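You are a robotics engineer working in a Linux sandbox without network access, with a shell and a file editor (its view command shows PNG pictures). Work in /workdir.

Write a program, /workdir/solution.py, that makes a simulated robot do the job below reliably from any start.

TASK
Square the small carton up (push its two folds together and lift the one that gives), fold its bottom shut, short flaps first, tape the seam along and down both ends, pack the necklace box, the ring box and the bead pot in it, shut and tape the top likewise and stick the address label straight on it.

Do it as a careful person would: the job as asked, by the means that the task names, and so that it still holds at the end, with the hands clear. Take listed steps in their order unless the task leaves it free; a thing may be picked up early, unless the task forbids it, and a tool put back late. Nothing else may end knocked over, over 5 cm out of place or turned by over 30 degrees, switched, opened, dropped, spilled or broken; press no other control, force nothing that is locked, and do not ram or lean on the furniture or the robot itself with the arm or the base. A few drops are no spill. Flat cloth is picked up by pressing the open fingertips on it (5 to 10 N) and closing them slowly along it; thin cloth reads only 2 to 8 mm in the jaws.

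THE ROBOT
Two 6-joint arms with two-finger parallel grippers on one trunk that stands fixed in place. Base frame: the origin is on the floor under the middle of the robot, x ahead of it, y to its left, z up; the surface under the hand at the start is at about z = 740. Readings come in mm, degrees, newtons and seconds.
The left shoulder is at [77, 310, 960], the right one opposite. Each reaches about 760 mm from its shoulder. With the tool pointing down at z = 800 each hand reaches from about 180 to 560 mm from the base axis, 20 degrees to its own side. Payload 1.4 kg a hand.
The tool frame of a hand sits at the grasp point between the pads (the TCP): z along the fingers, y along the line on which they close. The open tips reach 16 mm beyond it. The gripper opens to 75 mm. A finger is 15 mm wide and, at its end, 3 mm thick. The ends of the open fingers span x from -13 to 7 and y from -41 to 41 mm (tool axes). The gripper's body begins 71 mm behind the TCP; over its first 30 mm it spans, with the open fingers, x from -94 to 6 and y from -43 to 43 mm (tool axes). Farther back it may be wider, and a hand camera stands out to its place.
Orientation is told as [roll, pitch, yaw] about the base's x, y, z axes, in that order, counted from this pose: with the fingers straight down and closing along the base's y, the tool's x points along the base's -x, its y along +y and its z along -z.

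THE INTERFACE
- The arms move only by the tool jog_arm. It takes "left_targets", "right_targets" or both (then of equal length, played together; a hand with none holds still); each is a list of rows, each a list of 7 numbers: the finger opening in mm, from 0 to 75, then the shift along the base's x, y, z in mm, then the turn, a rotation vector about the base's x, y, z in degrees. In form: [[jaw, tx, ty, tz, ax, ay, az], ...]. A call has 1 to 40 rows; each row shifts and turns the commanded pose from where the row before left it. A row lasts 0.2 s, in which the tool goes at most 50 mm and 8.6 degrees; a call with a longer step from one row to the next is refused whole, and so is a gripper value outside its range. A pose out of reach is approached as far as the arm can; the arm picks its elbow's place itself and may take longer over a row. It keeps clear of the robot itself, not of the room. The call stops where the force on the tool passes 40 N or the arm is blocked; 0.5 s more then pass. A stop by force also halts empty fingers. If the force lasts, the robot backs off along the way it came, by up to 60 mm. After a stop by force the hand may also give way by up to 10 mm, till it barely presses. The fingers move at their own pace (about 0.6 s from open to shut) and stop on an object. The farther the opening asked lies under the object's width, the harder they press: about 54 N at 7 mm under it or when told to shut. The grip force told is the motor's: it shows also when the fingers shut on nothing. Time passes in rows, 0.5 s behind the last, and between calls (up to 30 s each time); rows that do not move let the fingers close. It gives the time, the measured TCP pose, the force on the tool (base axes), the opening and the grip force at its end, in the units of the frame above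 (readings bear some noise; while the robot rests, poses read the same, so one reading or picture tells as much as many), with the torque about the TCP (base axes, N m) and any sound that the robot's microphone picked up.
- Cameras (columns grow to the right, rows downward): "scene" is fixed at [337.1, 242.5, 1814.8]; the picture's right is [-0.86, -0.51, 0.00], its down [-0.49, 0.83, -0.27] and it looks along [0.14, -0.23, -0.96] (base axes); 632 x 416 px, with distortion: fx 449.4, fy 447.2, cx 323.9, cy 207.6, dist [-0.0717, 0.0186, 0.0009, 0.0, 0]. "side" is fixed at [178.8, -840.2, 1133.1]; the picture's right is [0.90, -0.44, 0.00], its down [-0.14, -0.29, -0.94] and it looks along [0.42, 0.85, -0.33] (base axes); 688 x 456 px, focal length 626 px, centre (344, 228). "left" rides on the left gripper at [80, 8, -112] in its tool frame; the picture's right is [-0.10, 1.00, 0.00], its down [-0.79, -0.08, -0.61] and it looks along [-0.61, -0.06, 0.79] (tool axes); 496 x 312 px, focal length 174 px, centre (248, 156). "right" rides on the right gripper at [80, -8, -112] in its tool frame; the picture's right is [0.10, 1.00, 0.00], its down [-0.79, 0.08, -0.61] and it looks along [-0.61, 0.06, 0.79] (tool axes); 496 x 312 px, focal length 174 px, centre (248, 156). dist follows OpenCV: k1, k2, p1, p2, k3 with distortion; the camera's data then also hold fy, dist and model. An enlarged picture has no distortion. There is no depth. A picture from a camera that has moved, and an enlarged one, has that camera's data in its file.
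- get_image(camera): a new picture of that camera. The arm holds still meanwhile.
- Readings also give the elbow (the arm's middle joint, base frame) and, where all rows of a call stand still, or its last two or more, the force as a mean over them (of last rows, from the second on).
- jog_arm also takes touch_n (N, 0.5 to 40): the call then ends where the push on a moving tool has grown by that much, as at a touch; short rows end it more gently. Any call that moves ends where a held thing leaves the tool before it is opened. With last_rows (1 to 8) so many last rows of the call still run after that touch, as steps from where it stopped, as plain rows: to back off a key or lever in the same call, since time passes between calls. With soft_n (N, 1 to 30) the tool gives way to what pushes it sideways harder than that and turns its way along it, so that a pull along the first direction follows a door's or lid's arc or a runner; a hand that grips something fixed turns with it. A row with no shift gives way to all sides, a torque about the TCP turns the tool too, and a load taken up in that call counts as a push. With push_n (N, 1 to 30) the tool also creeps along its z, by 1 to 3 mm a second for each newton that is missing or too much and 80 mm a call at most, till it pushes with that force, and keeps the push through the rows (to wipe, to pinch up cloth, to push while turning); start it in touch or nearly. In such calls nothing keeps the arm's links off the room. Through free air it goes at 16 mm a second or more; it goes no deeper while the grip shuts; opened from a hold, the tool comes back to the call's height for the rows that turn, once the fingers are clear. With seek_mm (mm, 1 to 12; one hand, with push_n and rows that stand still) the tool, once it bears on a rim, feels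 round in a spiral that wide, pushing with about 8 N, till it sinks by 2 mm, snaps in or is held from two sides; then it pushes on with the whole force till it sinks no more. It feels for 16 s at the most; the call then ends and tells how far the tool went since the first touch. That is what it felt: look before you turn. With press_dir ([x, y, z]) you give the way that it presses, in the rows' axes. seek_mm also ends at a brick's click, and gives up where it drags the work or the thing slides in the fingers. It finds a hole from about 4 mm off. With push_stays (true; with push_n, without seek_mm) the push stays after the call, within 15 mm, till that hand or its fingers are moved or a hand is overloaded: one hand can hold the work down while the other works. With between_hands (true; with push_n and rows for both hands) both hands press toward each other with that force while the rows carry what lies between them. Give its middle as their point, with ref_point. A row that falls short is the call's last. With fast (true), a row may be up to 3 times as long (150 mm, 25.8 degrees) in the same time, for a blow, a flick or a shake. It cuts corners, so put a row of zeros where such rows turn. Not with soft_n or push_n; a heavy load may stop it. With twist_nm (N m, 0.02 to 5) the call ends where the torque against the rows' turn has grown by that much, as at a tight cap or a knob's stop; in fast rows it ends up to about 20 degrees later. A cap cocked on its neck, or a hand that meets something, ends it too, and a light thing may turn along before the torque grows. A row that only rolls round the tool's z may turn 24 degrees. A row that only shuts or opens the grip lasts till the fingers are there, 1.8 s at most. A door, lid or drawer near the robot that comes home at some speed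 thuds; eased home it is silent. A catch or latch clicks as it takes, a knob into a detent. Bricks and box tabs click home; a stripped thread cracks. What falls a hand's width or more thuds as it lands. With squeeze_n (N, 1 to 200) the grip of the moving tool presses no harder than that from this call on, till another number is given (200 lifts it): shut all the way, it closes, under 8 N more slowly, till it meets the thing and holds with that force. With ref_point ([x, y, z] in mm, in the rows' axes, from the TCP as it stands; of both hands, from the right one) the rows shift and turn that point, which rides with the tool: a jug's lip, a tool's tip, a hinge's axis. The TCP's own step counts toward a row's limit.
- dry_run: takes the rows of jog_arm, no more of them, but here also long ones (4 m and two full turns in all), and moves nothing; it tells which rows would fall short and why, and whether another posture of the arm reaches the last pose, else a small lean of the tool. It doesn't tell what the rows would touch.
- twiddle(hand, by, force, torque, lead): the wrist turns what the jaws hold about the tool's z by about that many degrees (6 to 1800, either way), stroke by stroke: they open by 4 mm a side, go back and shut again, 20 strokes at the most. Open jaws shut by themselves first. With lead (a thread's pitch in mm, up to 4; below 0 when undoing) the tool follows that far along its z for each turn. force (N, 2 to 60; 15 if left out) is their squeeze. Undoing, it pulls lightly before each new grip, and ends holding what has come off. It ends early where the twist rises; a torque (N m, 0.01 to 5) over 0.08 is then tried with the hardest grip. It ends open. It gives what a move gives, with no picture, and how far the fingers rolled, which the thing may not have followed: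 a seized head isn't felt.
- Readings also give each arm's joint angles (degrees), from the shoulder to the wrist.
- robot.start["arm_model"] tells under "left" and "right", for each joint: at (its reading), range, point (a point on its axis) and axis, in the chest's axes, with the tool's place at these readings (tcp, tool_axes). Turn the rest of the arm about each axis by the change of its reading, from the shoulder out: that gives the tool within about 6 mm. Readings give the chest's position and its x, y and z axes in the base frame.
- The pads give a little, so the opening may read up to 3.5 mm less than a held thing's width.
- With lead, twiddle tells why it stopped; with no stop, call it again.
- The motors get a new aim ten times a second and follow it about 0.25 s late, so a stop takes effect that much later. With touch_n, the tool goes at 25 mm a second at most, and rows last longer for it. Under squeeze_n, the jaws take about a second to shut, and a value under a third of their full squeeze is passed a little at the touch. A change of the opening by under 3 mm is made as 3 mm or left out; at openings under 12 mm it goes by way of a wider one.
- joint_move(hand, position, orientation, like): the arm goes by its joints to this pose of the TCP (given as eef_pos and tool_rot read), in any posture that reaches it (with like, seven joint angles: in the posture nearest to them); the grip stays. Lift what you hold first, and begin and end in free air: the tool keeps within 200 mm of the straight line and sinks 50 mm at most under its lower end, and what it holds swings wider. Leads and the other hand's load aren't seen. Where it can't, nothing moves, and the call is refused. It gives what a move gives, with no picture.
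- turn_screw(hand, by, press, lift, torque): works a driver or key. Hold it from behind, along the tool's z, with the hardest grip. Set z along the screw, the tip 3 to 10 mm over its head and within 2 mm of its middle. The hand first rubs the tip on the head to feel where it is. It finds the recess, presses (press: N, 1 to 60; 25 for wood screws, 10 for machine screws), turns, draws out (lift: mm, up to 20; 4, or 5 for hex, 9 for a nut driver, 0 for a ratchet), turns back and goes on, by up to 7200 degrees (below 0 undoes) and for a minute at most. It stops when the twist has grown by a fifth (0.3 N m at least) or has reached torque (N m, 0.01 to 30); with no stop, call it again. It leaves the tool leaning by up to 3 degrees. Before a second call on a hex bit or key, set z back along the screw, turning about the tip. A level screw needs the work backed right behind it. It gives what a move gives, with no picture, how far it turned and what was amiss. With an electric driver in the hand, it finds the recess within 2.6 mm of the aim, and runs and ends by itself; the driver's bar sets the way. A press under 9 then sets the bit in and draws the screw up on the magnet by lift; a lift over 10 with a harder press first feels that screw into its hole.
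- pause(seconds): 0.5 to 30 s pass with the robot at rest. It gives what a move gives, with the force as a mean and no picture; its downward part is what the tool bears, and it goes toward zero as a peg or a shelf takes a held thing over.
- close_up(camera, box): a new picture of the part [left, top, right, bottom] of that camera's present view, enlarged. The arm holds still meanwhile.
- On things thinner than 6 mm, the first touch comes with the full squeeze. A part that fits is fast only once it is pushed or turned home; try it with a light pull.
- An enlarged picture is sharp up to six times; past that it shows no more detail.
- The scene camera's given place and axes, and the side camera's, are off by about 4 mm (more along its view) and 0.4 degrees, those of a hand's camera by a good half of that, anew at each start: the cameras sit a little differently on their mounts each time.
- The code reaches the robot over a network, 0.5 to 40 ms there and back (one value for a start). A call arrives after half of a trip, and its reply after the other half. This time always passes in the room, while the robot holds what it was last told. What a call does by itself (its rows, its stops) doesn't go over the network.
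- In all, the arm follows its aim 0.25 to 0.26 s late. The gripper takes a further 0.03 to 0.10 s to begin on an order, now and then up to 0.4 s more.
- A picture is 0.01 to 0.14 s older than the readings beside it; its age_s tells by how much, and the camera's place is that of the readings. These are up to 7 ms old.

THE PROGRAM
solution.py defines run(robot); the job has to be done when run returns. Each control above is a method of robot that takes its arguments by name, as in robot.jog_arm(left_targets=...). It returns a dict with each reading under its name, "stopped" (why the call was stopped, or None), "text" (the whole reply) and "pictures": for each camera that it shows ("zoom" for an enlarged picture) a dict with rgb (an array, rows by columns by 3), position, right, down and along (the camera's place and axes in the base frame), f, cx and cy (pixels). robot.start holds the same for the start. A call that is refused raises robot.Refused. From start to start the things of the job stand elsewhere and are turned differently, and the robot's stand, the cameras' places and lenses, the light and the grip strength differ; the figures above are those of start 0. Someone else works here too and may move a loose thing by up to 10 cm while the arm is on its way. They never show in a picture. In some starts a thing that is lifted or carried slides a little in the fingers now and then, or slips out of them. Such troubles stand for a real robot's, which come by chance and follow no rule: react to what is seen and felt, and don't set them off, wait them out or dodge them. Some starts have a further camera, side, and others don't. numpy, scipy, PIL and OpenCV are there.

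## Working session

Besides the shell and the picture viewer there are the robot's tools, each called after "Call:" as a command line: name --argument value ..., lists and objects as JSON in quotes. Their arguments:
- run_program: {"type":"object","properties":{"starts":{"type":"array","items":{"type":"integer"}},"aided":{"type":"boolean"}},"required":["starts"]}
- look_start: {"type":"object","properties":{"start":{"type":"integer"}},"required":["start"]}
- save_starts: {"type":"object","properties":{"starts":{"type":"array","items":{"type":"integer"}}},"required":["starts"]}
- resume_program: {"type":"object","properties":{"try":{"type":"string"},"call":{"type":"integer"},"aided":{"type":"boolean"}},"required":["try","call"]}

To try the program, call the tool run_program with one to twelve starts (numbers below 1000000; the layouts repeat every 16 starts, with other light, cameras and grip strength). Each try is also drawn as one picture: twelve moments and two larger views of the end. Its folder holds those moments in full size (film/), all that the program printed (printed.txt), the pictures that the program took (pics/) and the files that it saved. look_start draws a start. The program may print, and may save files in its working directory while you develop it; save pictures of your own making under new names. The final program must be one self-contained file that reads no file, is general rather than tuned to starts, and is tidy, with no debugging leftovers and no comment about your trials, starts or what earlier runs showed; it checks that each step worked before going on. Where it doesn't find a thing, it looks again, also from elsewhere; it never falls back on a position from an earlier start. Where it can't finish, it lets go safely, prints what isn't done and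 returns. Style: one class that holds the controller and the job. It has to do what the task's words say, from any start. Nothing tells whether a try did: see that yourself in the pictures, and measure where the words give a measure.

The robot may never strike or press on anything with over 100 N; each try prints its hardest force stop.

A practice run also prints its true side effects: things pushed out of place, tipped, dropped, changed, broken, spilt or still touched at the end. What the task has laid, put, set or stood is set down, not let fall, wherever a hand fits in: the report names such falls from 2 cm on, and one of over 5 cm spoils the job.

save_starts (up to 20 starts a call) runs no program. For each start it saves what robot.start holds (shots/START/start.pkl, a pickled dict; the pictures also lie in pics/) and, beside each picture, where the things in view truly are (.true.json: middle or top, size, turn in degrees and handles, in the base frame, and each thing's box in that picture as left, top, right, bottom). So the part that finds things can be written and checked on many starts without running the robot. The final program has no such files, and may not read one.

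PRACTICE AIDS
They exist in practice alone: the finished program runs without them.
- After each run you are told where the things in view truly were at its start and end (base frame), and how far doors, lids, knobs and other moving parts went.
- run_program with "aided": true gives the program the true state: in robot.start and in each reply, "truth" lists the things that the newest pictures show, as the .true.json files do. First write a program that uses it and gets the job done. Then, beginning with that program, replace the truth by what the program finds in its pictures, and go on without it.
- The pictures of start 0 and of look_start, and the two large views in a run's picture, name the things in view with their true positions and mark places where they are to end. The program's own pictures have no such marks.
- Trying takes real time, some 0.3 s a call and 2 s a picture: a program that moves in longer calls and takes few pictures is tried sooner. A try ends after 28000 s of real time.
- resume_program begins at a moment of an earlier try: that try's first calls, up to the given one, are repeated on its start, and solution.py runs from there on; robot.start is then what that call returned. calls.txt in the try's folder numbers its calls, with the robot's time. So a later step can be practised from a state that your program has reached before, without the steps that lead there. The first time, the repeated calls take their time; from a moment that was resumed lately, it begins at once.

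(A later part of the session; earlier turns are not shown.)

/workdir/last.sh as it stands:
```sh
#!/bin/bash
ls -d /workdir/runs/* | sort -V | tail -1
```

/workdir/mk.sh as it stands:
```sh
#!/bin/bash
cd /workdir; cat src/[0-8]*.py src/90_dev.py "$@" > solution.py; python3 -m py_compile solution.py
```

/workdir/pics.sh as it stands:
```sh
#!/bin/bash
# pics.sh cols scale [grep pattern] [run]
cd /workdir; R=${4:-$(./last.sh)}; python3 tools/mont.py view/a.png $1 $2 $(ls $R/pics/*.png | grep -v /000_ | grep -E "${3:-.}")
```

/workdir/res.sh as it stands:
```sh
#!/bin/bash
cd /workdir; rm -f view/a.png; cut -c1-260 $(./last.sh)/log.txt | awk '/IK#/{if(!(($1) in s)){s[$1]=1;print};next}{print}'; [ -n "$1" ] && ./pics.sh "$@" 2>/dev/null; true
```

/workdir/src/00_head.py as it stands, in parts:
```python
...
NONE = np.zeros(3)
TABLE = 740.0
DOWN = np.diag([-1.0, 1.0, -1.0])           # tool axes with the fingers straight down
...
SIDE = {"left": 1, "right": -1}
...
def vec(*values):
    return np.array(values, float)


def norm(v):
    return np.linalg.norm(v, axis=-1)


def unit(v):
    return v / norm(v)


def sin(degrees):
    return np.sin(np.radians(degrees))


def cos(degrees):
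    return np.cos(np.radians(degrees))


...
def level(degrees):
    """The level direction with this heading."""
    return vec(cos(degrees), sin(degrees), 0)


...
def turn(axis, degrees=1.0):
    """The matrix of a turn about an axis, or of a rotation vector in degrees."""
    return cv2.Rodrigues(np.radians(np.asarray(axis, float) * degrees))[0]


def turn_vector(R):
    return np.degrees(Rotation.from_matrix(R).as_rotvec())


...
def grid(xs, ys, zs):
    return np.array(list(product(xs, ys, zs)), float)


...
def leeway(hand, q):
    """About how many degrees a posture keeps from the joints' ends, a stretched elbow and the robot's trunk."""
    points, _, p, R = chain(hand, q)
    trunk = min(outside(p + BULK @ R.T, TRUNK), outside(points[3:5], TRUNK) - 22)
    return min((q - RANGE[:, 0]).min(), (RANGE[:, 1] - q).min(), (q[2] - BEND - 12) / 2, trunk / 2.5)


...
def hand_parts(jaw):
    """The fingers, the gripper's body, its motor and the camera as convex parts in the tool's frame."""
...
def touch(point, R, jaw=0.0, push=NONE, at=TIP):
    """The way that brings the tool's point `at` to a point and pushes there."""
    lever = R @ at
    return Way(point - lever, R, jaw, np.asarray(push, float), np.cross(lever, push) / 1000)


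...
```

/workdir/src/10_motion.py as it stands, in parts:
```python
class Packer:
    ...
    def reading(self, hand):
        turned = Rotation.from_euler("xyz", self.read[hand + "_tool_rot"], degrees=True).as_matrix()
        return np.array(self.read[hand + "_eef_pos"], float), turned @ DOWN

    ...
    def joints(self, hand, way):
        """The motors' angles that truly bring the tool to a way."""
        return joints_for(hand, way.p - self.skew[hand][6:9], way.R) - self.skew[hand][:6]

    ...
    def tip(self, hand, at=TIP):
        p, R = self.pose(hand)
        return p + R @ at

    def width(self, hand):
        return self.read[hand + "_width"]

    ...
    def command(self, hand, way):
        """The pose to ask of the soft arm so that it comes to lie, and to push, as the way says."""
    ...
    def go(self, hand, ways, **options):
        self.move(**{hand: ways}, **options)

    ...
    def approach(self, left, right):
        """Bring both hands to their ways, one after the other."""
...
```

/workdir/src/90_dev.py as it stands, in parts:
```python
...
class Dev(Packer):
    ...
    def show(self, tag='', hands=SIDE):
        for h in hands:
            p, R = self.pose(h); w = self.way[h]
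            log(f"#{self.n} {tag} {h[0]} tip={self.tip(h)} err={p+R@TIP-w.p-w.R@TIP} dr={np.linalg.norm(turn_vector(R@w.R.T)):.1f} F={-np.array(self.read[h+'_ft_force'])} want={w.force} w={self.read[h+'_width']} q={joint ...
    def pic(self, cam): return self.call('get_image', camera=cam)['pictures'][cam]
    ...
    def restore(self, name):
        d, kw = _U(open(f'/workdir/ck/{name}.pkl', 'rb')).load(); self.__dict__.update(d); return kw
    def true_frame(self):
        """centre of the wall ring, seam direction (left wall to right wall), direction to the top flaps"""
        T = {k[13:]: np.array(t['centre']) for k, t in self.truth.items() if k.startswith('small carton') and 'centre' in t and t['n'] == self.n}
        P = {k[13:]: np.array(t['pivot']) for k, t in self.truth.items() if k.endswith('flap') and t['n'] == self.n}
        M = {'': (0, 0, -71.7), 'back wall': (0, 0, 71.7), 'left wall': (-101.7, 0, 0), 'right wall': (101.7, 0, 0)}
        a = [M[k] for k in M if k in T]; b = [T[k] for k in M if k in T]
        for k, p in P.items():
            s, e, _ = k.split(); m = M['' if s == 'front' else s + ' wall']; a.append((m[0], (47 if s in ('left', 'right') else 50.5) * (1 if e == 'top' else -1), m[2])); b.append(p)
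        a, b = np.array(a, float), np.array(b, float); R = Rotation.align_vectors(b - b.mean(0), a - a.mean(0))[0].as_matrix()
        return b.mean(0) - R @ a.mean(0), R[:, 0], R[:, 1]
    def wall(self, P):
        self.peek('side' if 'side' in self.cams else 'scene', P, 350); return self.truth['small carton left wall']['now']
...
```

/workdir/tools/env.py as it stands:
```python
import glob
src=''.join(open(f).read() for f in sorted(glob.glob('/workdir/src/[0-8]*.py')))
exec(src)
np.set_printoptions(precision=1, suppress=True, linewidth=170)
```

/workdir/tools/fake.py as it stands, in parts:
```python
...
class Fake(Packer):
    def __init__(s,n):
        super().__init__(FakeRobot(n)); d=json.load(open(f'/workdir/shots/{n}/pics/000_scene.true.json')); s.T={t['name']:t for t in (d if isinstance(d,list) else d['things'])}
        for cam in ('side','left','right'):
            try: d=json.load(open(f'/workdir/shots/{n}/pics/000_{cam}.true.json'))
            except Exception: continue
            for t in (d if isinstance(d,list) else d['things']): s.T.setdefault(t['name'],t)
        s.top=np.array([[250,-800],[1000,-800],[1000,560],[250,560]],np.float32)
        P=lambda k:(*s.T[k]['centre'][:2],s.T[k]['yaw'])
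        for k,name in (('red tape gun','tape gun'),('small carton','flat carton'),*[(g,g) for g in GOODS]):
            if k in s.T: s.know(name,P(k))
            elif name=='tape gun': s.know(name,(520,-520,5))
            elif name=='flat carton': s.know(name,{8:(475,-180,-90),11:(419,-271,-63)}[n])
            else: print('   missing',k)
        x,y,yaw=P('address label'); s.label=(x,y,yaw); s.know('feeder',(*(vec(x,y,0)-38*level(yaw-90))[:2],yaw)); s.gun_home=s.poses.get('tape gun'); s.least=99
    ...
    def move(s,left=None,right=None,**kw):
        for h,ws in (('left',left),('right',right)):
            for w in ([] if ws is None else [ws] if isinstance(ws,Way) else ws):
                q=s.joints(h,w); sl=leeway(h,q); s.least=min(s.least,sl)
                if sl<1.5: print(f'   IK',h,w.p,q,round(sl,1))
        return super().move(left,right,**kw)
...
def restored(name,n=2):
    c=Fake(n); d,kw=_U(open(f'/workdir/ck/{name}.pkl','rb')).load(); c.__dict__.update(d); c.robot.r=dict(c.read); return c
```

```bash
cd /workdir; cat > dev/e38.py <<'EOF'
def squeeze(c,w,leanR,leanL,rise,forces,tl=0,tr=0):
    pose=c.poses['flat carton']; seam,Q=level(pose[2]),turn(Z,pose[2]+90); near=vec(*pose[:2],TABLE)-seam*106
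    RL=Q@turn(Y,-tl)@turn(X,-leanL)@DOWN; RR=Q@turn(Y,-tr)@turn(X,leanR)@DOWN
    def stop(up=0,along=0,down=0): return touch(near+Z*(up+6*sin(leanL)),RL,0,seam*along-Z*down,vec(0,-3,16))
    def edge(up=0,force=0,down=0,off=0):
        line=unit(seam*341+Z*(up+4)); return touch(near+seam*(341+off)+Z*(up+(w+6)*sin(leanR)),RR,w,-line*force-Z*down,vec(0,w/2+3,16))
    c.approach(stop(60),edge(50,off=18)._replace(jaw=20))
    c.move(stop(8),edge(8,off=18),speed=100,rest=3)
    c.move(stop(down=6),edge(0,0,2.5,18),speed=25)
    c.move(stop(0,3,6),edge(0,7,2),speed=30,rest=1)
    def tr_(tag):
        a=c.wall(near+seam*170+Z*30); lag=[(round(norm(c.asked[h][0]-c.reading(h)[0])), round(norm(turn_vector(c.asked[h][1]@c.reading(h)[1].T)))) for h in SIDE]
        d=c.tip('right',vec(0,w/2+3,16))-c.tip('left',vec(0,-3,16))
        log(tag,'wall',a,'tilt',c.truth['small carton'].get('tilt'),'span',round(norm(d),1),'dz',round(d[2],1),lag,'F',[round(norm(vec(*c.read[h+'_ft_force'])),1) for h in SIDE],c.width('right')); return a
    tr_('touch'); c.show()
    c.move(stop(0,7,6),edge(0,10,0),speed=40); c.move(stop(0,7,6),edge(rise,10),speed=40,rest=1); tr_('lift')
    for F in forces:
        c.move(stop(0,0.8*F,6),edge(rise,F),speed=60,rest=1)
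        if tr_(F)>6: c.show(); return True
    c.show(); c.move(stop(0,4,6),edge(rise,8),speed=100); c.move(stop(0,4,6),edge(0,6),speed=60); c.move(stop(0,0,3),edge(0,0,0,5),speed=60); c.move(stop(40),edge(40,off=18),speed=100)
def main(c,n):
    c.restore('room'+n); log(c.poses['flat carton'])
    squeeze(c,6,45,38,25,(13,16,19,22,25,28,31))
EOF
cat > /tmp/t.py <<'EOF'
exec(open('/workdir/tools/fake.py').read())
log=print
s=open('/workdir/dev/e38.py').read(); exec(s)
for n in ('27','30','19'):
    c=restored('room'+n); c.wall=lambda P:2; c.truth={'small carton':{}}; c.show=lambda *a:None
    log=lambda *a:None
    c.least=99; squeeze(c,6,45,38,25,(13,31)); print(n,c.poses['flat carton'],c.least)
EOF
python3 /tmp/t.py
```

```text
   IK right [ 393.1 -520.9  925.3] [-40.6  48.4  51.8  88.9  68.4 -34.5] -0.9
   IK right [ 410.9 -506.6  902.9] [-38.   56.3  44.2  93.1  66.  -38.2] -5.1
   IK right [ 425.4 -489.1  878.9] [-35.4  64.2  36.5  97.3  63.6 -41.9] -9.3
   IK right [ 436.  -468.8  853.8] [-32.8  72.1  28.9 101.6  61.2 -45.6] -13.6
   IK right [ 442.2 -445.9  828.1] [-30.2  80.   21.3 105.8  58.7 -49.3] -17.8
   IK right [ 511.6 -455.3  805.6] [-27.6  87.8  13.6 110.   56.3 -53. ] -22.0
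   IK right [ 511.6 -455.3  763.6] [-27.6  91.9  13.6 106.   56.3 -53. ] -18.0
   IK right [ 511.6 -455.3  755.6] [-27.6  92.7  13.6 105.2  56.3 -53. ] -17.2
   IK right [ 506.8 -438.   755.6] [-26.2  92.7  13.6 104.5  55.6 -51.7] -16.5
   IK right [ 506.8 -438.   755.6] [-26.2  92.7  13.6 104.5  55.6 -51.7] -16.5
   IK right [ 506.8 -438.   780.6] [-26.2  90.2  13.6 106.9  55.6 -51.7] -18.9
   IK right [ 506.8 -438.   780.6] [-26.2  90.2  13.6 106.9  55.6 -51.7] -18.9
   IK right [ 506.8 -438.   780.6] [-26.2  90.2  13.6 106.9  55.6 -51.7] -18.9
   IK right [ 506.8 -438.   780.6] [-26.2  90.2  13.6 106.9  55.6 -51.7] -18.9
   IK right [ 506.8 -438.   755.6] [-26.2  92.7  13.6 104.5  55.6 -51.7] -16.5
   IK right [ 508.2 -442.8  755.6] [-26.6  92.7  13.6 104.7  55.8 -52.1] -16.7
   IK right [ 511.6 -455.3  795.6] [-27.6  88.8  13.6 109.1  56.3 -53. ] -21.1
27 [ 440.4 -196.4  -74.6] -22.021178507528347
   IK right [ 364.  -524.5  942.5] [-39.3  41.4  58.9  86.6  73.4 -24.3] 1.4
   IK right [ 382.6 -513.5  922.3] [-37.1  49.1  51.4  90.7  70.7 -28.2] -2.7
   IK right [ 398.5 -499.7  900.3] [-34.8  56.8  43.9  94.8  68.1 -32.2] -6.8
   IK right [ 411.2 -483.2  876.7] [-32.6  64.5  36.4  99.   65.4 -36.1] -11.0
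   IK right [ 420.3 -464.2  852.1] [-30.4  72.3  28.9 103.1  62.7 -40. ] -15.1
   IK right [ 425.3 -443.1  826.9] [-28.1  80.   21.4 107.3  60.1 -44. ] -19.3
   IK right [ 503.5 -457.5  805.6] [-25.9  87.7  14.  111.4  57.4 -47.9] -23.4
   IK right [ 503.5 -457.5  763.6] [-25.9  91.7  14.  107.4  57.4 -47.9] -19.4
   IK right [ 503.5 -457.5  755.6] [-25.9  92.5  14.  106.7  57.4 -47.9] -18.7
   IK right [ 499.1 -440.1  755.6] [-24.5  92.5  14.  105.9  56.7 -46.5] -17.9
   IK right [ 499.1 -440.1  755.6] [-24.5  92.5  14.  105.9  56.7 -46.5] -17.9
   IK right [ 499.1 -440.1  780.6] [-24.5  90.   14.  108.3  56.7 -46.5] -20.3
   IK right [ 499.1 -440.1  780.6] [-24.5  90.   14.  108.3  56.7 -46.5] -20.3
   IK right [ 499.1 -440.1  780.6] [-24.5  90.   14.  108.3  56.7 -46.5] -20.3
   IK right [ 499.1 -440.1  780.6] [-24.5  90.   14.  108.3  56.7 -46.5] -20.3
   IK right [ 499.1 -440.1  755.6] [-24.5  92.5  14.  105.9  56.7 -46.5] -17.9
   IK right [ 500.3 -444.9  755.6] [-24.9  92.5  14.  106.1  56.9 -46.9] -18.1
   IK right [ 503.5 -457.5  795.6] [-25.9  88.7  14.  110.5  57.4 -47.9] -22.5
30 [ 438.6 -196.9  -76. ] -23.422015463570304
   IK right [ 382.5 -485.2 1041.1] [-35.5  28.2  56.1  90.9  66.8 -24.1] -2.9
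   IK right [ 400.  -479.3 1015.9] [-33.7  35.7  50.9  93.7  65.1 -27.1] -5.7
   IK right [ 415.4 -471.1  988.7] [-31.9  43.1  45.6  96.4  63.4 -30. ] -8.4
   IK right [ 428.1 -460.6  959.6] [-30.1  50.5  40.4  99.1  61.7 -33. ] -11.1
   IK right [ 437.8 -448.   929.2] [-28.3  58.   35.1 101.9  60.1 -35.9] -13.9
   IK right [ 444.2 -433.5  897.8] [-26.5  65.4  29.8 104.6  58.4 -38.8] -16.6
   IK right [ 446.8 -417.1  865.8] [-24.7  72.9  24.6 107.4  56.7 -41.8] -19.4
   IK right [ 445.5 -399.3  833.7] [-23.   80.3  19.3 110.1  55.  -44.7] -22.1
   IK right [ 522.9 -411.8  805.6] [-21.2  87.7  14.1 112.8  53.3 -47.7] -24.8
   IK right [ 522.9 -411.8  763.6] [-21.2  91.7  14.1 108.9  53.3 -47.7] -20.9
   IK right [ 522.9 -411.8  755.6] [-21.2  92.5  14.1 108.1  53.3 -47.7] -20.1
   IK right [ 517.8 -394.5  755.6] [-19.8  92.5  14.1 107.3  52.6 -46.2] -19.3
   IK right [ 517.8 -394.5  755.6] [-19.8  92.5  14.1 107.3  52.6 -46.2] -19.3
   IK right [ 517.8 -394.5  780.6] [-19.8  90.1  14.1 109.7  52.6 -46.2] -21.7
   IK right [ 517.8 -394.5  780.6] [-19.8  90.1  14.1 109.7  52.6 -46.2] -21.7
   IK right [ 517.8 -394.5  780.6] [-19.8  90.1  14.1 109.7  52.6 -46.2] -21.7
   IK right [ 517.8 -394.5  780.6] [-19.8  90.1  14.1 109.7  52.6 -46.2] -21.7
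   IK right [ 517.8 -394.5  755.6] [-19.8  92.5  14.1 107.3  52.6 -46.2] -19.3
   IK right [ 519.2 -399.3  755.6] [-20.2  92.5  14.1 107.5  52.8 -46.6] -19.5
   IK right [ 522.9 -411.8  795.6] [-21.2  88.7  14.1 111.9  53.3 -47.7] -23.9
19 [ 446.3 -154.4  -73.4] -24.835858209855388
```

```bash
cd /workdir; cat > /tmp/t.py <<'EOF'
exec(open('/workdir/tools/fake.py').read())
c=restored('room27')
for pose in ((440,-196,-75),(462,-150,-80),(480,-130,-88),(440,-150,-90)):
  pose=vec(*pose); seam,Q=level(pose[2]),turn(Z,pose[2]+90); near=vec(*pose[:2],TABLE)-seam*106
  print(pose)
  for hand,P,d,leans,H in (('right',near+seam*341,-seam,(30,40),8.3),('left',near,seam,(-30,-40),3.4)):
   for lean in leans:
    for tilt in range(0,40,3):
        R0=Q@turn(Y,-tilt)@turn(X,lean)@DOWN
        if min(leeway(hand,c.joints(hand,touch(P+Z*u,R0))) for u in (0,40))>5: break
    best=[]
    for roll in range(-90,91,5):
      for w in (0,):
        R=R0@turn(Z,roll); C=grid((-8,7),(-w/2-3,w/2+3),(16,))@R.T; o=np.argsort(-C@d); h=C[o[0],2]-C[:,2].min(); m=(C[o[0]]-C[o[1]])@d
        pts=np.vstack(hand_parts(w))@R.T; low=np.sort(pts[np.vstack(hand_parts(w))[:,2]<0,2])[0]-C[:,2].min()
        way=touch(P,R,w,d*25); lag=norm(c.command(hand,way)[0]-c.command(hand,touch(P,R,w))[0])
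        if abs(h-H)<1.2: best.append((roll,round(h,1),round(m,1),round(low),round(leeway(hand,c.joints(hand,way))),round(lag)))
    print('  ',hand,lean,tilt,*[tuple(map(float,b)) for b in best])
EOF
python3 /tmp/t.py | sed 's/\.0//g'
```

```text
[ 440. -196.  -75.]
   right 30 12 (-90, 8.6, -0, 17, -19, 151) (-85, 7.6, 0.5, 17, -14, 151) (-80, 7.8, 0.9, 17, -8, 152) (-75, 7.9, 1.3, 17, -3, 152) (-70, 8, 1.8, 18, 2, 153) (-65, 8.1, 2.2, 18, 7, 153) (-60, 8.3, 2.6, 18, 12, 153) (-55, 8.5, 3, 17, 17, 153) (-50, 8.6, 3.3, 17, 19, 153) (-45, 8.6, 3.7, 17, 18, 153) (-40, 8.6, 4, 17, 17, 152) (-35, 8.5, 4.3, 17, 16, 152) (-30, 8.3, 4.5, 17, 15, 151) (-25, 8.1, 4.7, 16, 14, 150) (-20, 7.8, 4.4, 16, 13, 148) (-15, 7.4, 3.4, 16, 12, 147) (60, 7.3, 2.6, 11, 2, 121) (65, 7.7, 2.2, 10, 3, 120) (70, 8, 1.8, 10, 4, 119) (75, 8.2, 1.3, 9, 5, 118) (80, 8.4, 0.9, 9, 6, 117) (85, 8.5, 0.5, 9, 7, 117) (90, 8.6, 0, 8, 8, 116)
   right 40 24 (-85, 9.3, 0.4, 13, -29, 135) (55, 7.7, 2.6, 8, -6, 90) (60, 8.5, 2.3, 6, -6, 89) (65, 9.1, 1.9, 1, -6, 87)
   left -30 0 (-10, 4.3, 2.3, 15, 28, 177) (-5, 3.6, 1.1, 15, 27, 178) (0, 3, 0, 16, 27, 179) (5, 3.6, 1.1, 16, 26, 180) (10, 4.3, 2.3, 16, 26, 182)
   left -40 0 (0, 3.9, 0, 14, 32, 162)
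[ 462. -150.  -80.]
   right 30 3 (-90, 7.5, 0, 18, -5, 142) (-85, 7.5, 0.5, 18, 1, 143) (-80, 7.7, 0.9, 18, 6, 143) (-75, 7.9, 1.3, 18, 11, 144) (-70, 8, 1.8, 18, 16, 144) (-65, 8.1, 2.2, 18, 20, 144) (-60, 8.1, 2.6, 17, 19, 144) (-55, 8, 3, 17, 18, 144) (-50, 7.9, 3.3, 17, 17, 144) (-45, 7.7, 3.7, 17, 16, 144) (-40, 7.5, 4, 17, 15, 144) (-35, 7.2, 4.3, 17, 14, 143) (50, 7.4, 3.3, 11, 5, 121) (55, 7.7, 3, 10, 5, 120) (60, 7.9, 2.6, 10, 6, 119) (65, 8, 2.2, 10, 7, 118) (70, 8.1, 1.8, 10, 8, 117) (75, 8.1, 1.3, 9, 9, 117) (80, 8.1, 0.9, 9, 10, 116) (85, 8, 0.5, 9, 11, 116) (90, 7.8, -0, 9, 12, 116)
   right 40 12 (-20, 9.3, 3.9, 14, 12, 131) (-15, 8.8, 3, 14, 11, 130) (-10, 8.2, 2, 13, 10, 129) (-5, 7.6, 1, 13, 9, 127) (40, 7.4, 3.5, 9, 2, 111) (45, 8, 3.3, 8, 2, 109) (50, 8.6, 3, 7, 3, 107) (55, 9.1, 2.6, 3, 3, 106)
   left -30 0 (-10, 4.3, 2.3, 15, 25, 153) (-5, 3.6, 1.1, 15, 25, 154) (0, 3, 0, 16, 24, 155) (5, 3.6, 1.1, 16, 24, 157) (10, 4.3, 2.3, 16, 24, 159)
   left -40 0 (0, 3.9, -0, 14, 29, 137)
[ 480. -130.  -88.]
   right 30 0 (-90, 7.5, -0, 18, 7, 134) (-85, 7.7, 0.5, 18, 12, 134) (-80, 7.9, 0.9, 18, 17, 135) (-75, 8, 1.3, 18, 22, 135) (-70, 8.1, 1.8, 18, 26, 135) (-65, 8.1, 2.2, 17, 25, 135) (-60, 8, 2.6, 17, 24, 136) (-55, 7.9, 3, 17, 23, 136) (-50, 7.7, 3.3, 17, 22, 135) (-45, 7.4, 3.7, 17, 22, 135) (-40, 7.1, 4, 17, 21, 135) (40, 7.1, 4, 11, 15, 119) (45, 7.4, 3.7, 11, 15, 117) (50, 7.7, 3.3, 10, 16, 116) (55, 7.9, 3, 10, 16, 115) (60, 8, 2.6, 10, 17, 114) (65, 8.1, 2.2, 10, 18, 113) (70, 8.1, 1.8, 10, 18, 112) (75, 8, 1.3, 9, 19, 111) (80, 7.9, 0.9, 9, 20, 111) (85, 7.7, 0.5, 10, 20, 110) (90, 7.5, 0, 10, 21, 110)
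   right 40 0 (-40, 9.2, 3.5, 14, 16, 126) (-35, 8.7, 3.8, 14, 15, 126) (-30, 8.2, 4, 14, 14, 125) (-25, 7.6, 4.2, 14, 13, 124) (25, 7.6, 4.2, 9, 7, 110) (30, 8.2, 4, 8, 7, 109) (35, 8.7, 3.8, 7, 8, 107) (40, 9.2, 3.5, 4, 8, 105)
   left -30 0 (-10, 4.3, 2.3, 15, 16, 139) (-5, 3.6, 1.1, 15, 15, 140) (0, 3, 0, 16, 15, 142) (5, 3.6, 1.1, 16, 14, 143) (10, 4.3, 2.3, 16, 14, 145)
   left -40 0 (0, 3.9, 0, 14, 19, 125)
[ 440. -150.  -90.]
   right 30 0 (-90, 7.5, -0, 18, 3, 128) (-85, 7.7, 0.5, 18, 8, 128) (-80, 7.9, 0.9, 18, 14, 129) (-75, 8, 1.3, 18, 19, 129) (-70, 8.1, 1.8, 18, 24, 130) (-65, 8.1, 2.2, 17, 29, 130) (-60, 8, 2.6, 17, 32, 130) (-55, 7.9, 3, 17, 31, 130) (-50, 7.7, 3.3, 17, 31, 130) (-45, 7.4, 3.7, 17, 30, 130) (-40, 7.1, 4, 17, 29, 130) (40, 7.1, 4, 11, 25, 115) (45, 7.4, 3.7, 11, 25, 113) (50, 7.7, 3.3, 10, 25, 112) (55, 7.9, 3, 10, 25, 111) (60, 8, 2.6, 10, 26, 110) (65, 8.1, 2.2, 10, 26, 109) (70, 8.1, 1.8, 10, 27, 109) (75, 8, 1.3, 9, 27, 108) (80, 7.9, 0.9, 9, 28, 108) (85, 7.7, 0.5, 10, 28, 107) (90, 7.5, -0, 10, 29, 107)
   right 40 0 (-40, 9.2, 3.5, 14, 25, 121) (-35, 8.7, 3.8, 14, 25, 121) (-30, 8.2, 4, 14, 24, 120) (-25, 7.6, 4.2, 14, 23, 119) (25, 7.6, 4.2, 9, 19, 106) (30, 8.2, 4, 8, 19, 105) (35, 8.7, 3.8, 7, 19, 103) (40, 9.2, 3.5, 4, 19, 102)
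   left -30 0 (-10, 4.3, 2.3, 15, 21, 138) (-5, 3.6, 1.1, 15, 20, 140) (0, 3, 0, 16, 20, 141) (5, 3.6, 1.1, 16, 20, 143) (10, 4.3, 2.3, 16, 19, 144)
   left -40 0 (0, 3.9, 0, 14, 24, 123)
```

```bash
cd /workdir; cat > dev/e38.py <<'EOF'
def nib(R,d,w=0):
    C=grid((-8,7),(-w/2-3,w/2+3),(16,)); at=C[np.argmax(C@R.T@d)]; return at,(R@at)[2]-(C@R.T)[:,2].min()
def squeeze(c,RR,RL,rise,forces,pulses=()):
    pose=c.poses['flat carton']; seam,Q=level(pose[2]),turn(Z,pose[2]+90); near=vec(*pose[:2],TABLE)-seam*106
    RL=Q@turn(Y,-RL[1])@turn(X,-RL[0])@DOWN@turn(Z,RL[2]); RR=Q@turn(Y,-RR[1])@turn(X,RR[0])@DOWN@turn(Z,RR[2])
    aL,hL=nib(RL,seam); aR,hR=nib(RR,-seam); log('heights',hL,hR)
    def stop(up=0,along=0,down=0): return touch(near+Z*(up+hL),RL,0,seam*along-Z*down,aL)
    def edge(up=0,force=0,down=0,off=0):
        line=unit(seam*341+Z*(up+4)); return touch(near+seam*(341+off)+Z*(up+hR),RR,0,-line*force-Z*down,aR)
    c.approach(stop(60),edge(50,off=18))
    c.move(stop(8),edge(8,off=18),speed=100,rest=3)
    c.move(stop(down=6),edge(0,0,2.5,18),speed=25)
    c.move(stop(0,3,6),edge(0,7,2),speed=30,rest=1)
    def tr_(tag):
        a=c.wall(near+seam*170+Z*30); lag=[(round(norm(c.asked[h][0]-c.reading(h)[0])), round(norm(turn_vector(c.asked[h][1]@c.reading(h)[1].T)))) for h in SIDE]
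        d=c.tip('right',aR)-c.tip('left',aL); T=c.truth
        log(tag,'wall',a,'z',[T.get('small carton'+k,{}).get('centre',[0,0,0])[2] for k in ('',' right wall')],'span',round(norm(d),1),'dz',round(d[2],1),lag,'F',[round(norm(vec(*c.read[h+'_ft_force'])),1) for h in SIDE]); return a
    tr_('touch'); c.show()
    c.move(stop(0,7,6),edge(0,10,0),speed=40); c.move(stop(0,7,6),edge(rise,10),speed=40,rest=1); tr_('lift')
    for F in forces:
        c.move(stop(0,0.8*F,6),edge(rise,F),speed=60,rest=1)
        if tr_(F)>6: c.show(); return True
    for F in pulses:
        c.move([stop(0,0.8*F,6),stop(0,0.8*F+.01,6),stop(0,0.8*F,6),stop(0,10,6)],[edge(rise,F),edge(rise,F+.01),edge(rise,F),edge(rise,13)],speed=100,rest=1)
        if tr_(('pulse',F))>6: c.show(); return True
    c.show(); c.move(stop(0,4,6),edge(rise,8),speed=100); c.move(stop(0,4,6),edge(0,6),speed=60); c.move(stop(0,0,3),edge(0,0,0,5),speed=60); c.move(stop(40),edge(40,off=18),speed=100)
def main(c,n):
    c.restore('room'+n); log(c.poses['flat carton'])
    squeeze(c,(30,12,-50),(35,0,0),25,(13,16,19,22),(25,28,31))
EOF
./mk.sh dev/e38.py
```

```text
(no output)
```

Call:
resume_program --try "077_start27" --call 78 --aided true

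```text
start 27: the program ran to its end; ended at 181 s after 13 calls; force stops 0; side effects: order carton is still touched; order carton right is still touched; order carton back is still touched; picture: runs/082_start27/film.png
truly, at the start (base frame, mm): small carton middle [419.0, -272.0, 742.0], turned -63.0 degrees; necklace box middle [412.0, 84.0, 753.0], turned 177.0 degrees; small carton inside top [379.0, -292.0, 813.0], turned -63.0 degrees; ring box middle [364.0, -50.0, 758.0], turned 149.0 degrees; bead pot middle [404.0, 209.0, 767.0], turned 14.0 degrees; address label middle [556.0, 36.0, 815.0], turned -127.0 degrees; small carton left bottom flap middle [332.0, -282.0, 748.0], turned to 0.0 degrees (shut 90.0, open 0.0); small carton front bottom flap middle [342.0, -310.0, 742.0], turned to 0.0 degrees (shut 90.0, open 0.0); small carton left wall middle [405.0, -245.0, 748.0], turned to 2.0 degrees (shut 90.0, open 0.0); small carton back bottom flap middle [405.0, -435.0, 751.0], turned to 0.0 degrees (shut 90.0, open 0.0); small carton left top flap middle [479.0, -208.0, 748.0], turned to 0.0 degrees (shut 90.0, open 0.0); small carton back wall middle [482.0, -396.0, 751.0], turned to 178.0 degrees (shut 90.0, open 0.0); small carton front top flap middle [496.0, -233.0, 742.0], turned to 0.0 degrees (shut 90.0, open 0.0); small carton right bottom flap middle [422.0, -460.0, 744.0], turned to -0.0 degrees (shut 90.0, open 0.0); small carton back top flap middle [559.0, -358.0, 751.0], turned to 0.0 degrees (shut 90.0, open 0.0); red tape gun middle [498.0, -563.0, 769.0], turned 5.0 degrees
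truly, at the end (base frame, mm): small carton middle [429.0, -182.0, 742.0], turned -74.0 degrees; necklace box middle [380.0, 304.0, 753.0], turned -139.0 degrees; small carton inside top [386.0, -195.0, 813.0], turned -74.0 degrees; ring box middle [494.0, 181.0, 758.0], turned 150.0 degrees; bead pot middle [404.0, 209.0, 767.0], turned 14.0 degrees; address label middle [556.0, 36.0, 815.0], turned -127.0 degrees; small carton left wall middle [420.0, -152.0, 758.0], turned to 10.3 degrees (shut 90.0, open 0.0); small carton right wall middle [476.0, -345.0, 754.0], turned to 10.3 degrees (shut 90.0, open 0.0); small carton left bottom flap middle [341.0, -175.0, 758.0], turned to 0.0 degrees (shut 90.0, open 0.0); small carton right bottom flap middle [396.0, -368.0, 754.0], turned to -0.0 degrees (shut 90.0, open 0.0); small carton back wall middle [467.0, -315.0, 771.0], turned to 169.7 degrees (shut 90.0, open 0.0); small carton left top flap middle [499.0, -129.0, 758.0], turned to 0.0 degrees (shut 90.0, open 0.0); small carton right top flap middle [555.0, -322.0, 754.0], turned to -0.0 degrees (shut 90.0, open 0.0); red tape gun middle [498.0, -563.0, 769.0], turned 5.0 degrees; small carton front bottom flap middle [346.0, -206.0, 742.0], turned to 0.0 degrees (shut 90.0, open 0.0); small carton back bottom flap middle [384.0, -339.0, 771.0], turned to 0.0 degrees (shut 90.0, open 0.0)
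truly, parts that move: small carton left bottom flap turns from 90 (shut) to 0 (open) degrees: 0 at the start, 0 to 0 on the way, 0 at the end; small carton front bottom flap turns from 90 (shut) to 0 (open) degrees: 0 at the start, 0 to 0 on the way, 0 at the end; small carton left wall turns from 90 (shut) to 0 (open) degrees: 2 at the start, 2 to 10.3 on the way, 10.3 at the end; small carton back bottom flap turns from 90 (shut) to 0 (open) degrees: 0 at the start, 0 to 0 on the way, 0 at the end; small carton left top flap turns from 90 (shut) to 0 (open) degrees: 0 at the start, 0 to 0 on the way, 0 at the end; small carton back wall turns from 90 (shut) to 0 (open) degrees: 178 at the start, 169.7 to 178 on the way, 169.7 at the end; small carton front top flap turns from 90 (shut) to 0 (open) degrees: 0 at the start, 0 to 0 on the way, 0 at the end; small carton right bottom flap turns from 90 (shut) to 0 (open) degrees: -0 at the start, -0 to -0 on the way, -0 at the end
```

```bash
cd /workdir; ./res.sh
```

```text
[ 440.4 -196.4  -74.6]
heights 3.441458618106278 8.555035789318133
touch wall 2.0 z [742.0, 744.0] span 334.5 dz 10.5 [(19, 2), (35, 7)] F [np.float64(8.1), np.float64(7.6)]
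#84  l tip=[399.5 -89.8 740.5] err=[-4.5  4.1 -1.2] dr=1.2 F=[ 2.4 -4.6 -6.2] want=[ 0.8 -2.9 -6. ] w=0.0 q=[37. 54. 89. 13. 70. 54.]
#84  r tip=[ 496.  -419.6  747.8] err=[-6.7 10.7  3.8] dr=3.0 F=[-2.9  6.4 -3. ] want=[-1.9  6.7 -2.1] w=0.0 q=[-24.  63.  62.  67.  56. -97.]
lift wall 2.0 z [742.0, 757.0] span 331.6 dz 27.0 [(19, 4), (49, 11)] F [np.float64(12.4), np.float64(7.7)]
13 wall 3.5 z [742.0, 758.0] span 329.1 dz 28.1 [(38, 8), (66, 15)] F [np.float64(12.9), np.float64(10.4)]
16 wall 10.3 z [742.0, 754.0] span 326.6 dz 29.3 [(53, 11), (81, 18)] F [np.float64(16.4), np.float64(14.2)]
#91  l tip=[399.8 -92.3 742.3] err=[-4.2  1.6  0.5] dr=0.9 F=[  4.2 -13.9  -7.6] want=[  3.4 -12.3  -6. ] w=0.0 q=[38. 54. 89. 12. 69. 54.]
#91  r tip=[ 494.5 -413.2  768.3] err=[-8.2 17.  -0.7] dr=3.8 F=[-4.6 13.4 -0.7] want=[-4.2 15.4 -1.4] w=0.0 q=[-24.  61.  61.  71.  56. -96.]
```

```bash
cd /workdir; cat > dev/e38.py <<'EOF'
def squeeze(c,incl,psi,sig,forces,leanL=35,dh=0):
    pose=c.poses['flat carton']; seam,Q=level(pose[2]),turn(Z,pose[2]+90); near=vec(*pose[:2],TABLE)-seam*106
    RR=Q@turn(Z,-psi)@turn(X,incl)@DOWN@turn(Z,sig); aR=vec(7 if sig>0 else -8,3,16); hR=sin(incl)*(6*cos(sig)+15*abs(sin(sig))); log('h',hR)
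    def stop(up=0,along=0,down=0,lean=leanL): return touch(near+Z*(up+6*sin(lean)),Q@turn(X,-lean)@DOWN,0,seam*along-Z*down,vec(0,-3,16))
    def edge(up=0,force=0,down=0,off=0):
        line=unit(seam*341+Z*(up+4)); return touch(near+seam*(341+off)+Z*(up+hR),RR,0,-line*force-Z*down,aR)
    def arc(th,f1,f2,off=NONE):
        wall=seam*cos(th)+Z*sin(th); return touch(near+seam*201+Z*3.4+wall*140+off,RR,0,-seam*f1-wall*f2,aR)
    c.approach(stop(60),edge(50,off=18))
    c.move(stop(8),edge(8,off=18),speed=100,rest=3)
    c.move(stop(down=6),edge(0,0,2.5,18),speed=25)
    c.move(stop(0,3,6),edge(0,7,2),speed=30,rest=1)
    def tr_(tag):
        a=c.wall(near+seam*170+Z*60); lag=[(round(norm(c.asked[h][0]-c.reading(h)[0])), round(norm(turn_vector(c.asked[h][1]@c.reading(h)[1].T)))) for h in SIDE]
        d=c.tip('right',aR)-c.tip('left',vec(0,-3,16)); T=c.truth
        log(tag,'wall',a,'z',[T.get('small carton'+k,{}).get('centre',[0,0,0])[2] for k in ('',' right wall')],'span',round(norm(d),1),'d',round(d@seam),round(d[2],1),lag,'F',np.array([norm(vec(*c.read[h+'_ft_force'])) for h in SIDE])); return a
    c.move([stop(0,7,6)]*2,[edge(0,10,0),edge(25,10)],speed=40,rest=1); tr_('lift')
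    for F in forces:
        c.move(stop(0,0.8*F,6),edge(25,F),speed=60,rest=1)
        if tr_(F)>6: break
    else: return
    for th,f1,f2,ll in ((22,8,7,35),(40,4.5,6,35),(65,3.2,6,38),(90,3,6,44),(105,3,6,48)):
        c.move(stop(0,0.8*max(f1+f2*cos(th),2),6,ll),arc(th,f1,f2),speed=80); tr_(th)
    w=stop(lean=48); c.go('left',[w,w._replace(p=w.p-stop(lean=42).R[:,2]*200)])
    for th,f1,f2 in ((120,3.6,7),(135,5,8),(115,1.5,4),(95,0,3)):
        c.go('right',arc(th,f1,f2),speed=80,rest=2*(th==135)); tr_(th)
    c.go('right',[arc(85,0,1),arc(80,0,0,Z*5+seam*5),arc(80,0,0,Z*50+seam*30)],speed=70); tr_('free')
def main(c,n):
    c.restore('room'+n); log(c.poses['flat carton'])
    squeeze(c,38,33,35,(13,15,17,19,22))
EOF
cat > /tmp/t.py <<'EOF'
exec(open('/workdir/tools/fake.py').read())
log=print
s=open('/workdir/dev/e38.py').read(); exec(s)
log=lambda *a:None
for n in ('27',):
  for a in ((38,33,35),(38,40,35),(38,20,-35)):
    c=restored('room'+n); c.wall=lambda P:8; c.truth={'small carton':{}}; c.show=lambda *a:None
    c.least=99; squeeze(c,*a,(13,31)); print(n,a,c.poses['flat carton'],c.least)
EOF
python3 /tmp/t.py | awk '/IK/{k++; if(k<5)print; next}{k=0;print}'
```

```text
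27 (38, 33, 35) [ 440.4 -196.4  -74.6] 2.7527041575143123
27 (38, 40, 35) [ 440.4 -196.4  -74.6] 12.514000131375646
   IK right [ 518.7 -397.6  950.5] [-28.6  56.6  39.9  87.6  32.2 -45.2] 0.4
   IK right [ 519.  -412.8  913.5] [-28.6  63.2  33.3  90.2  37.5 -50. ] -2.2
   IK right [ 515.6 -427.3  876.8] [-28.7  69.9  26.7  92.8  42.8 -54.9] -4.8
   IK right [ 508.5 -440.9  840.9] [-28.7  76.5  20.2  95.4  48.2 -59.8] -7.4
27 (38, 20, -35) [ 440.4 -196.4  -74.6] -9.958499355086289
```

```bash
cd /workdir; sed -i 's/squeeze(c,38,33,35,/squeeze(c,38,37,35,/' dev/e38.py; ./mk.sh dev/e38.py
```

```text
(no output)
```

Call:
resume_program --try "077_start27" --call 78 --aided true

```text
start 27: the program ran to its end; ended at 180 s after 17 calls; force stops 0; side effects: order gun was pushed out of place; order gun is still touched; picture: runs/083_start27/film.png
truly, at the start (base frame, mm): small carton middle [419.0, -272.0, 742.0], turned -63.0 degrees; necklace box middle [412.0, 84.0, 753.0], turned 177.0 degrees; small carton inside top [379.0, -292.0, 813.0], turned -63.0 degrees; ring box middle [364.0, -50.0, 758.0], turned 149.0 degrees; bead pot middle [404.0, 209.0, 767.0], turned 14.0 degrees; address label middle [556.0, 36.0, 815.0], turned -127.0 degrees; small carton left bottom flap middle [332.0, -282.0, 748.0], turned to 0.0 degrees (shut 90.0, open 0.0); small carton front bottom flap middle [342.0, -310.0, 742.0], turned to 0.0 degrees (shut 90.0, open 0.0); small carton left wall middle [405.0, -245.0, 748.0], turned to 2.0 degrees (shut 90.0, open 0.0); small carton back bottom flap middle [405.0, -435.0, 751.0], turned to 0.0 degrees (shut 90.0, open 0.0); small carton left top flap middle [479.0, -208.0, 748.0], turned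 to 0.0 degrees (shut 90.0, open 0.0); small carton back wall middle [482.0, -396.0, 751.0], turned to 178.0 degrees (shut 90.0, open 0.0); small carton front top flap middle [496.0, -233.0, 742.0], turned to 0.0 degrees (shut 90.0, open 0.0); small carton right bottom flap middle [422.0, -460.0, 744.0], turned to -0.0 degrees (shut 90.0, open 0.0); small carton back top flap middle [559.0, -358.0, 751.0], turned to 0.0 degrees (shut 90.0, open 0.0); red tape gun middle [498.0, -563.0, 769.0], turned 5.0 degrees
truly, at the end (base frame, mm): necklace box middle [380.0, 304.0, 753.0], turned -139.0 degrees; small carton inside top [386.0, -184.0, 813.0], turned -76.0 degrees; ring box middle [494.0, 181.0, 758.0], turned 150.0 degrees; bead pot middle [404.0, 209.0, 767.0], turned 14.0 degrees; address label middle [556.0, 36.0, 815.0], turned -127.0 degrees; small carton left wall middle [422.0, -144.0, 748.0], turned to 2.0 degrees (shut 90.0, open 0.0); small carton right wall middle [469.0, -339.0, 744.0], turned to 2.0 degrees (shut 90.0, open 0.0); small carton left top flap middle [502.0, -125.0, 748.0], turned to 0.0 degrees (shut 90.0, open 0.0); small carton left bottom flap middle [342.0, -164.0, 748.0], turned to 0.0 degrees (shut 90.0, open 0.0); small carton back wall middle [462.0, -309.0, 751.0], turned to 178.0 degrees (shut 90.0, open 0.0); small carton front top flap middle [513.0, -153.0, 742.0], turned to 0.0 degrees (shut 90.0, open 0.0); small carton front bottom flap middle [345.0, -194.0, 742.0], turned to 0.0 degrees (shut 90.0, open 0.0); red tape gun middle [480.0, -470.0, 769.0], turned 9.0 degrees; small carton right top flap middle [549.0, -319.0, 744.0], turned to -0.0 degrees (shut 90.0, open 0.0); small carton right bottom flap middle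 [389.0, -358.0, 744.0], turned to -0.0 degrees (shut 90.0, open 0.0); small carton back top flap middle [546.0, -289.0, 751.0], turned to 0.0 degrees (shut 90.0, open 0.0)
truly, parts that move: small carton left bottom flap turns from 90 (shut) to 0 (open) degrees: 0 at the start, 0 to 0 on the way, 0 at the end; small carton front bottom flap turns from 90 (shut) to 0 (open) degrees: 0 at the start, 0 to 0 on the way, 0 at the end; small carton left wall turns from 90 (shut) to 0 (open) degrees: 2 at the start, 2 to 2 on the way, 2 at the end; small carton back bottom flap turns from 90 (shut) to 0 (open) degrees: 0 at the start, 0 to 0 on the way, 0 at the end; small carton left top flap turns from 90 (shut) to 0 (open) degrees: 0 at the start, 0 to 0 on the way, 0 at the end; small carton back wall turns from 90 (shut) to 0 (open) degrees: 178 at the start, 178 to 178 on the way, 178 at the end; small carton front top flap turns from 90 (shut) to 0 (open) degrees: 0 at the start, 0 to 0 on the way, 0 at the end; small carton right bottom flap turns from 90 (shut) to 0 (open) degrees: -0 at the start, -0 to -0 on the way, -0 at the end
```

```bash
cd /workdir; ./res.sh
```

```text
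[ 440.4 -196.4  -74.6]
h 8.322855861856715
lift wall 2.0 z [742.0, 744.0] span 303.9 d 297 61.9 [(5, 0), (38, 9)] F [1.4 7.3]
13 wall 2.0 z [742.0, 744.0] span 278.0 d 272 57.6 [(5, 0), (41, 9)] F [0.6 9.3]
15 wall 2.0 z [742.0, 744.0] span 260.9 d 256 52.6 [(4, 0), (42, 10)] F [ 0.7 10.3]
17 wall 2.0 z [742.0, 744.0] span 243.8 d 238 51.0 [(6, 1), (43, 9)] F [ 3.  11.2]
19 wall 2.0 z [742.0, 744.0] span 225.2 d 220 48.0 [(6, 1), (43, 9)] F [ 2.2 12.7]
22 wall 2.0 z [742.0, 744.0] span 201.9 d 197 43.8 [(9, 1), (43, 9)] F [ 0.2 11.9]
```

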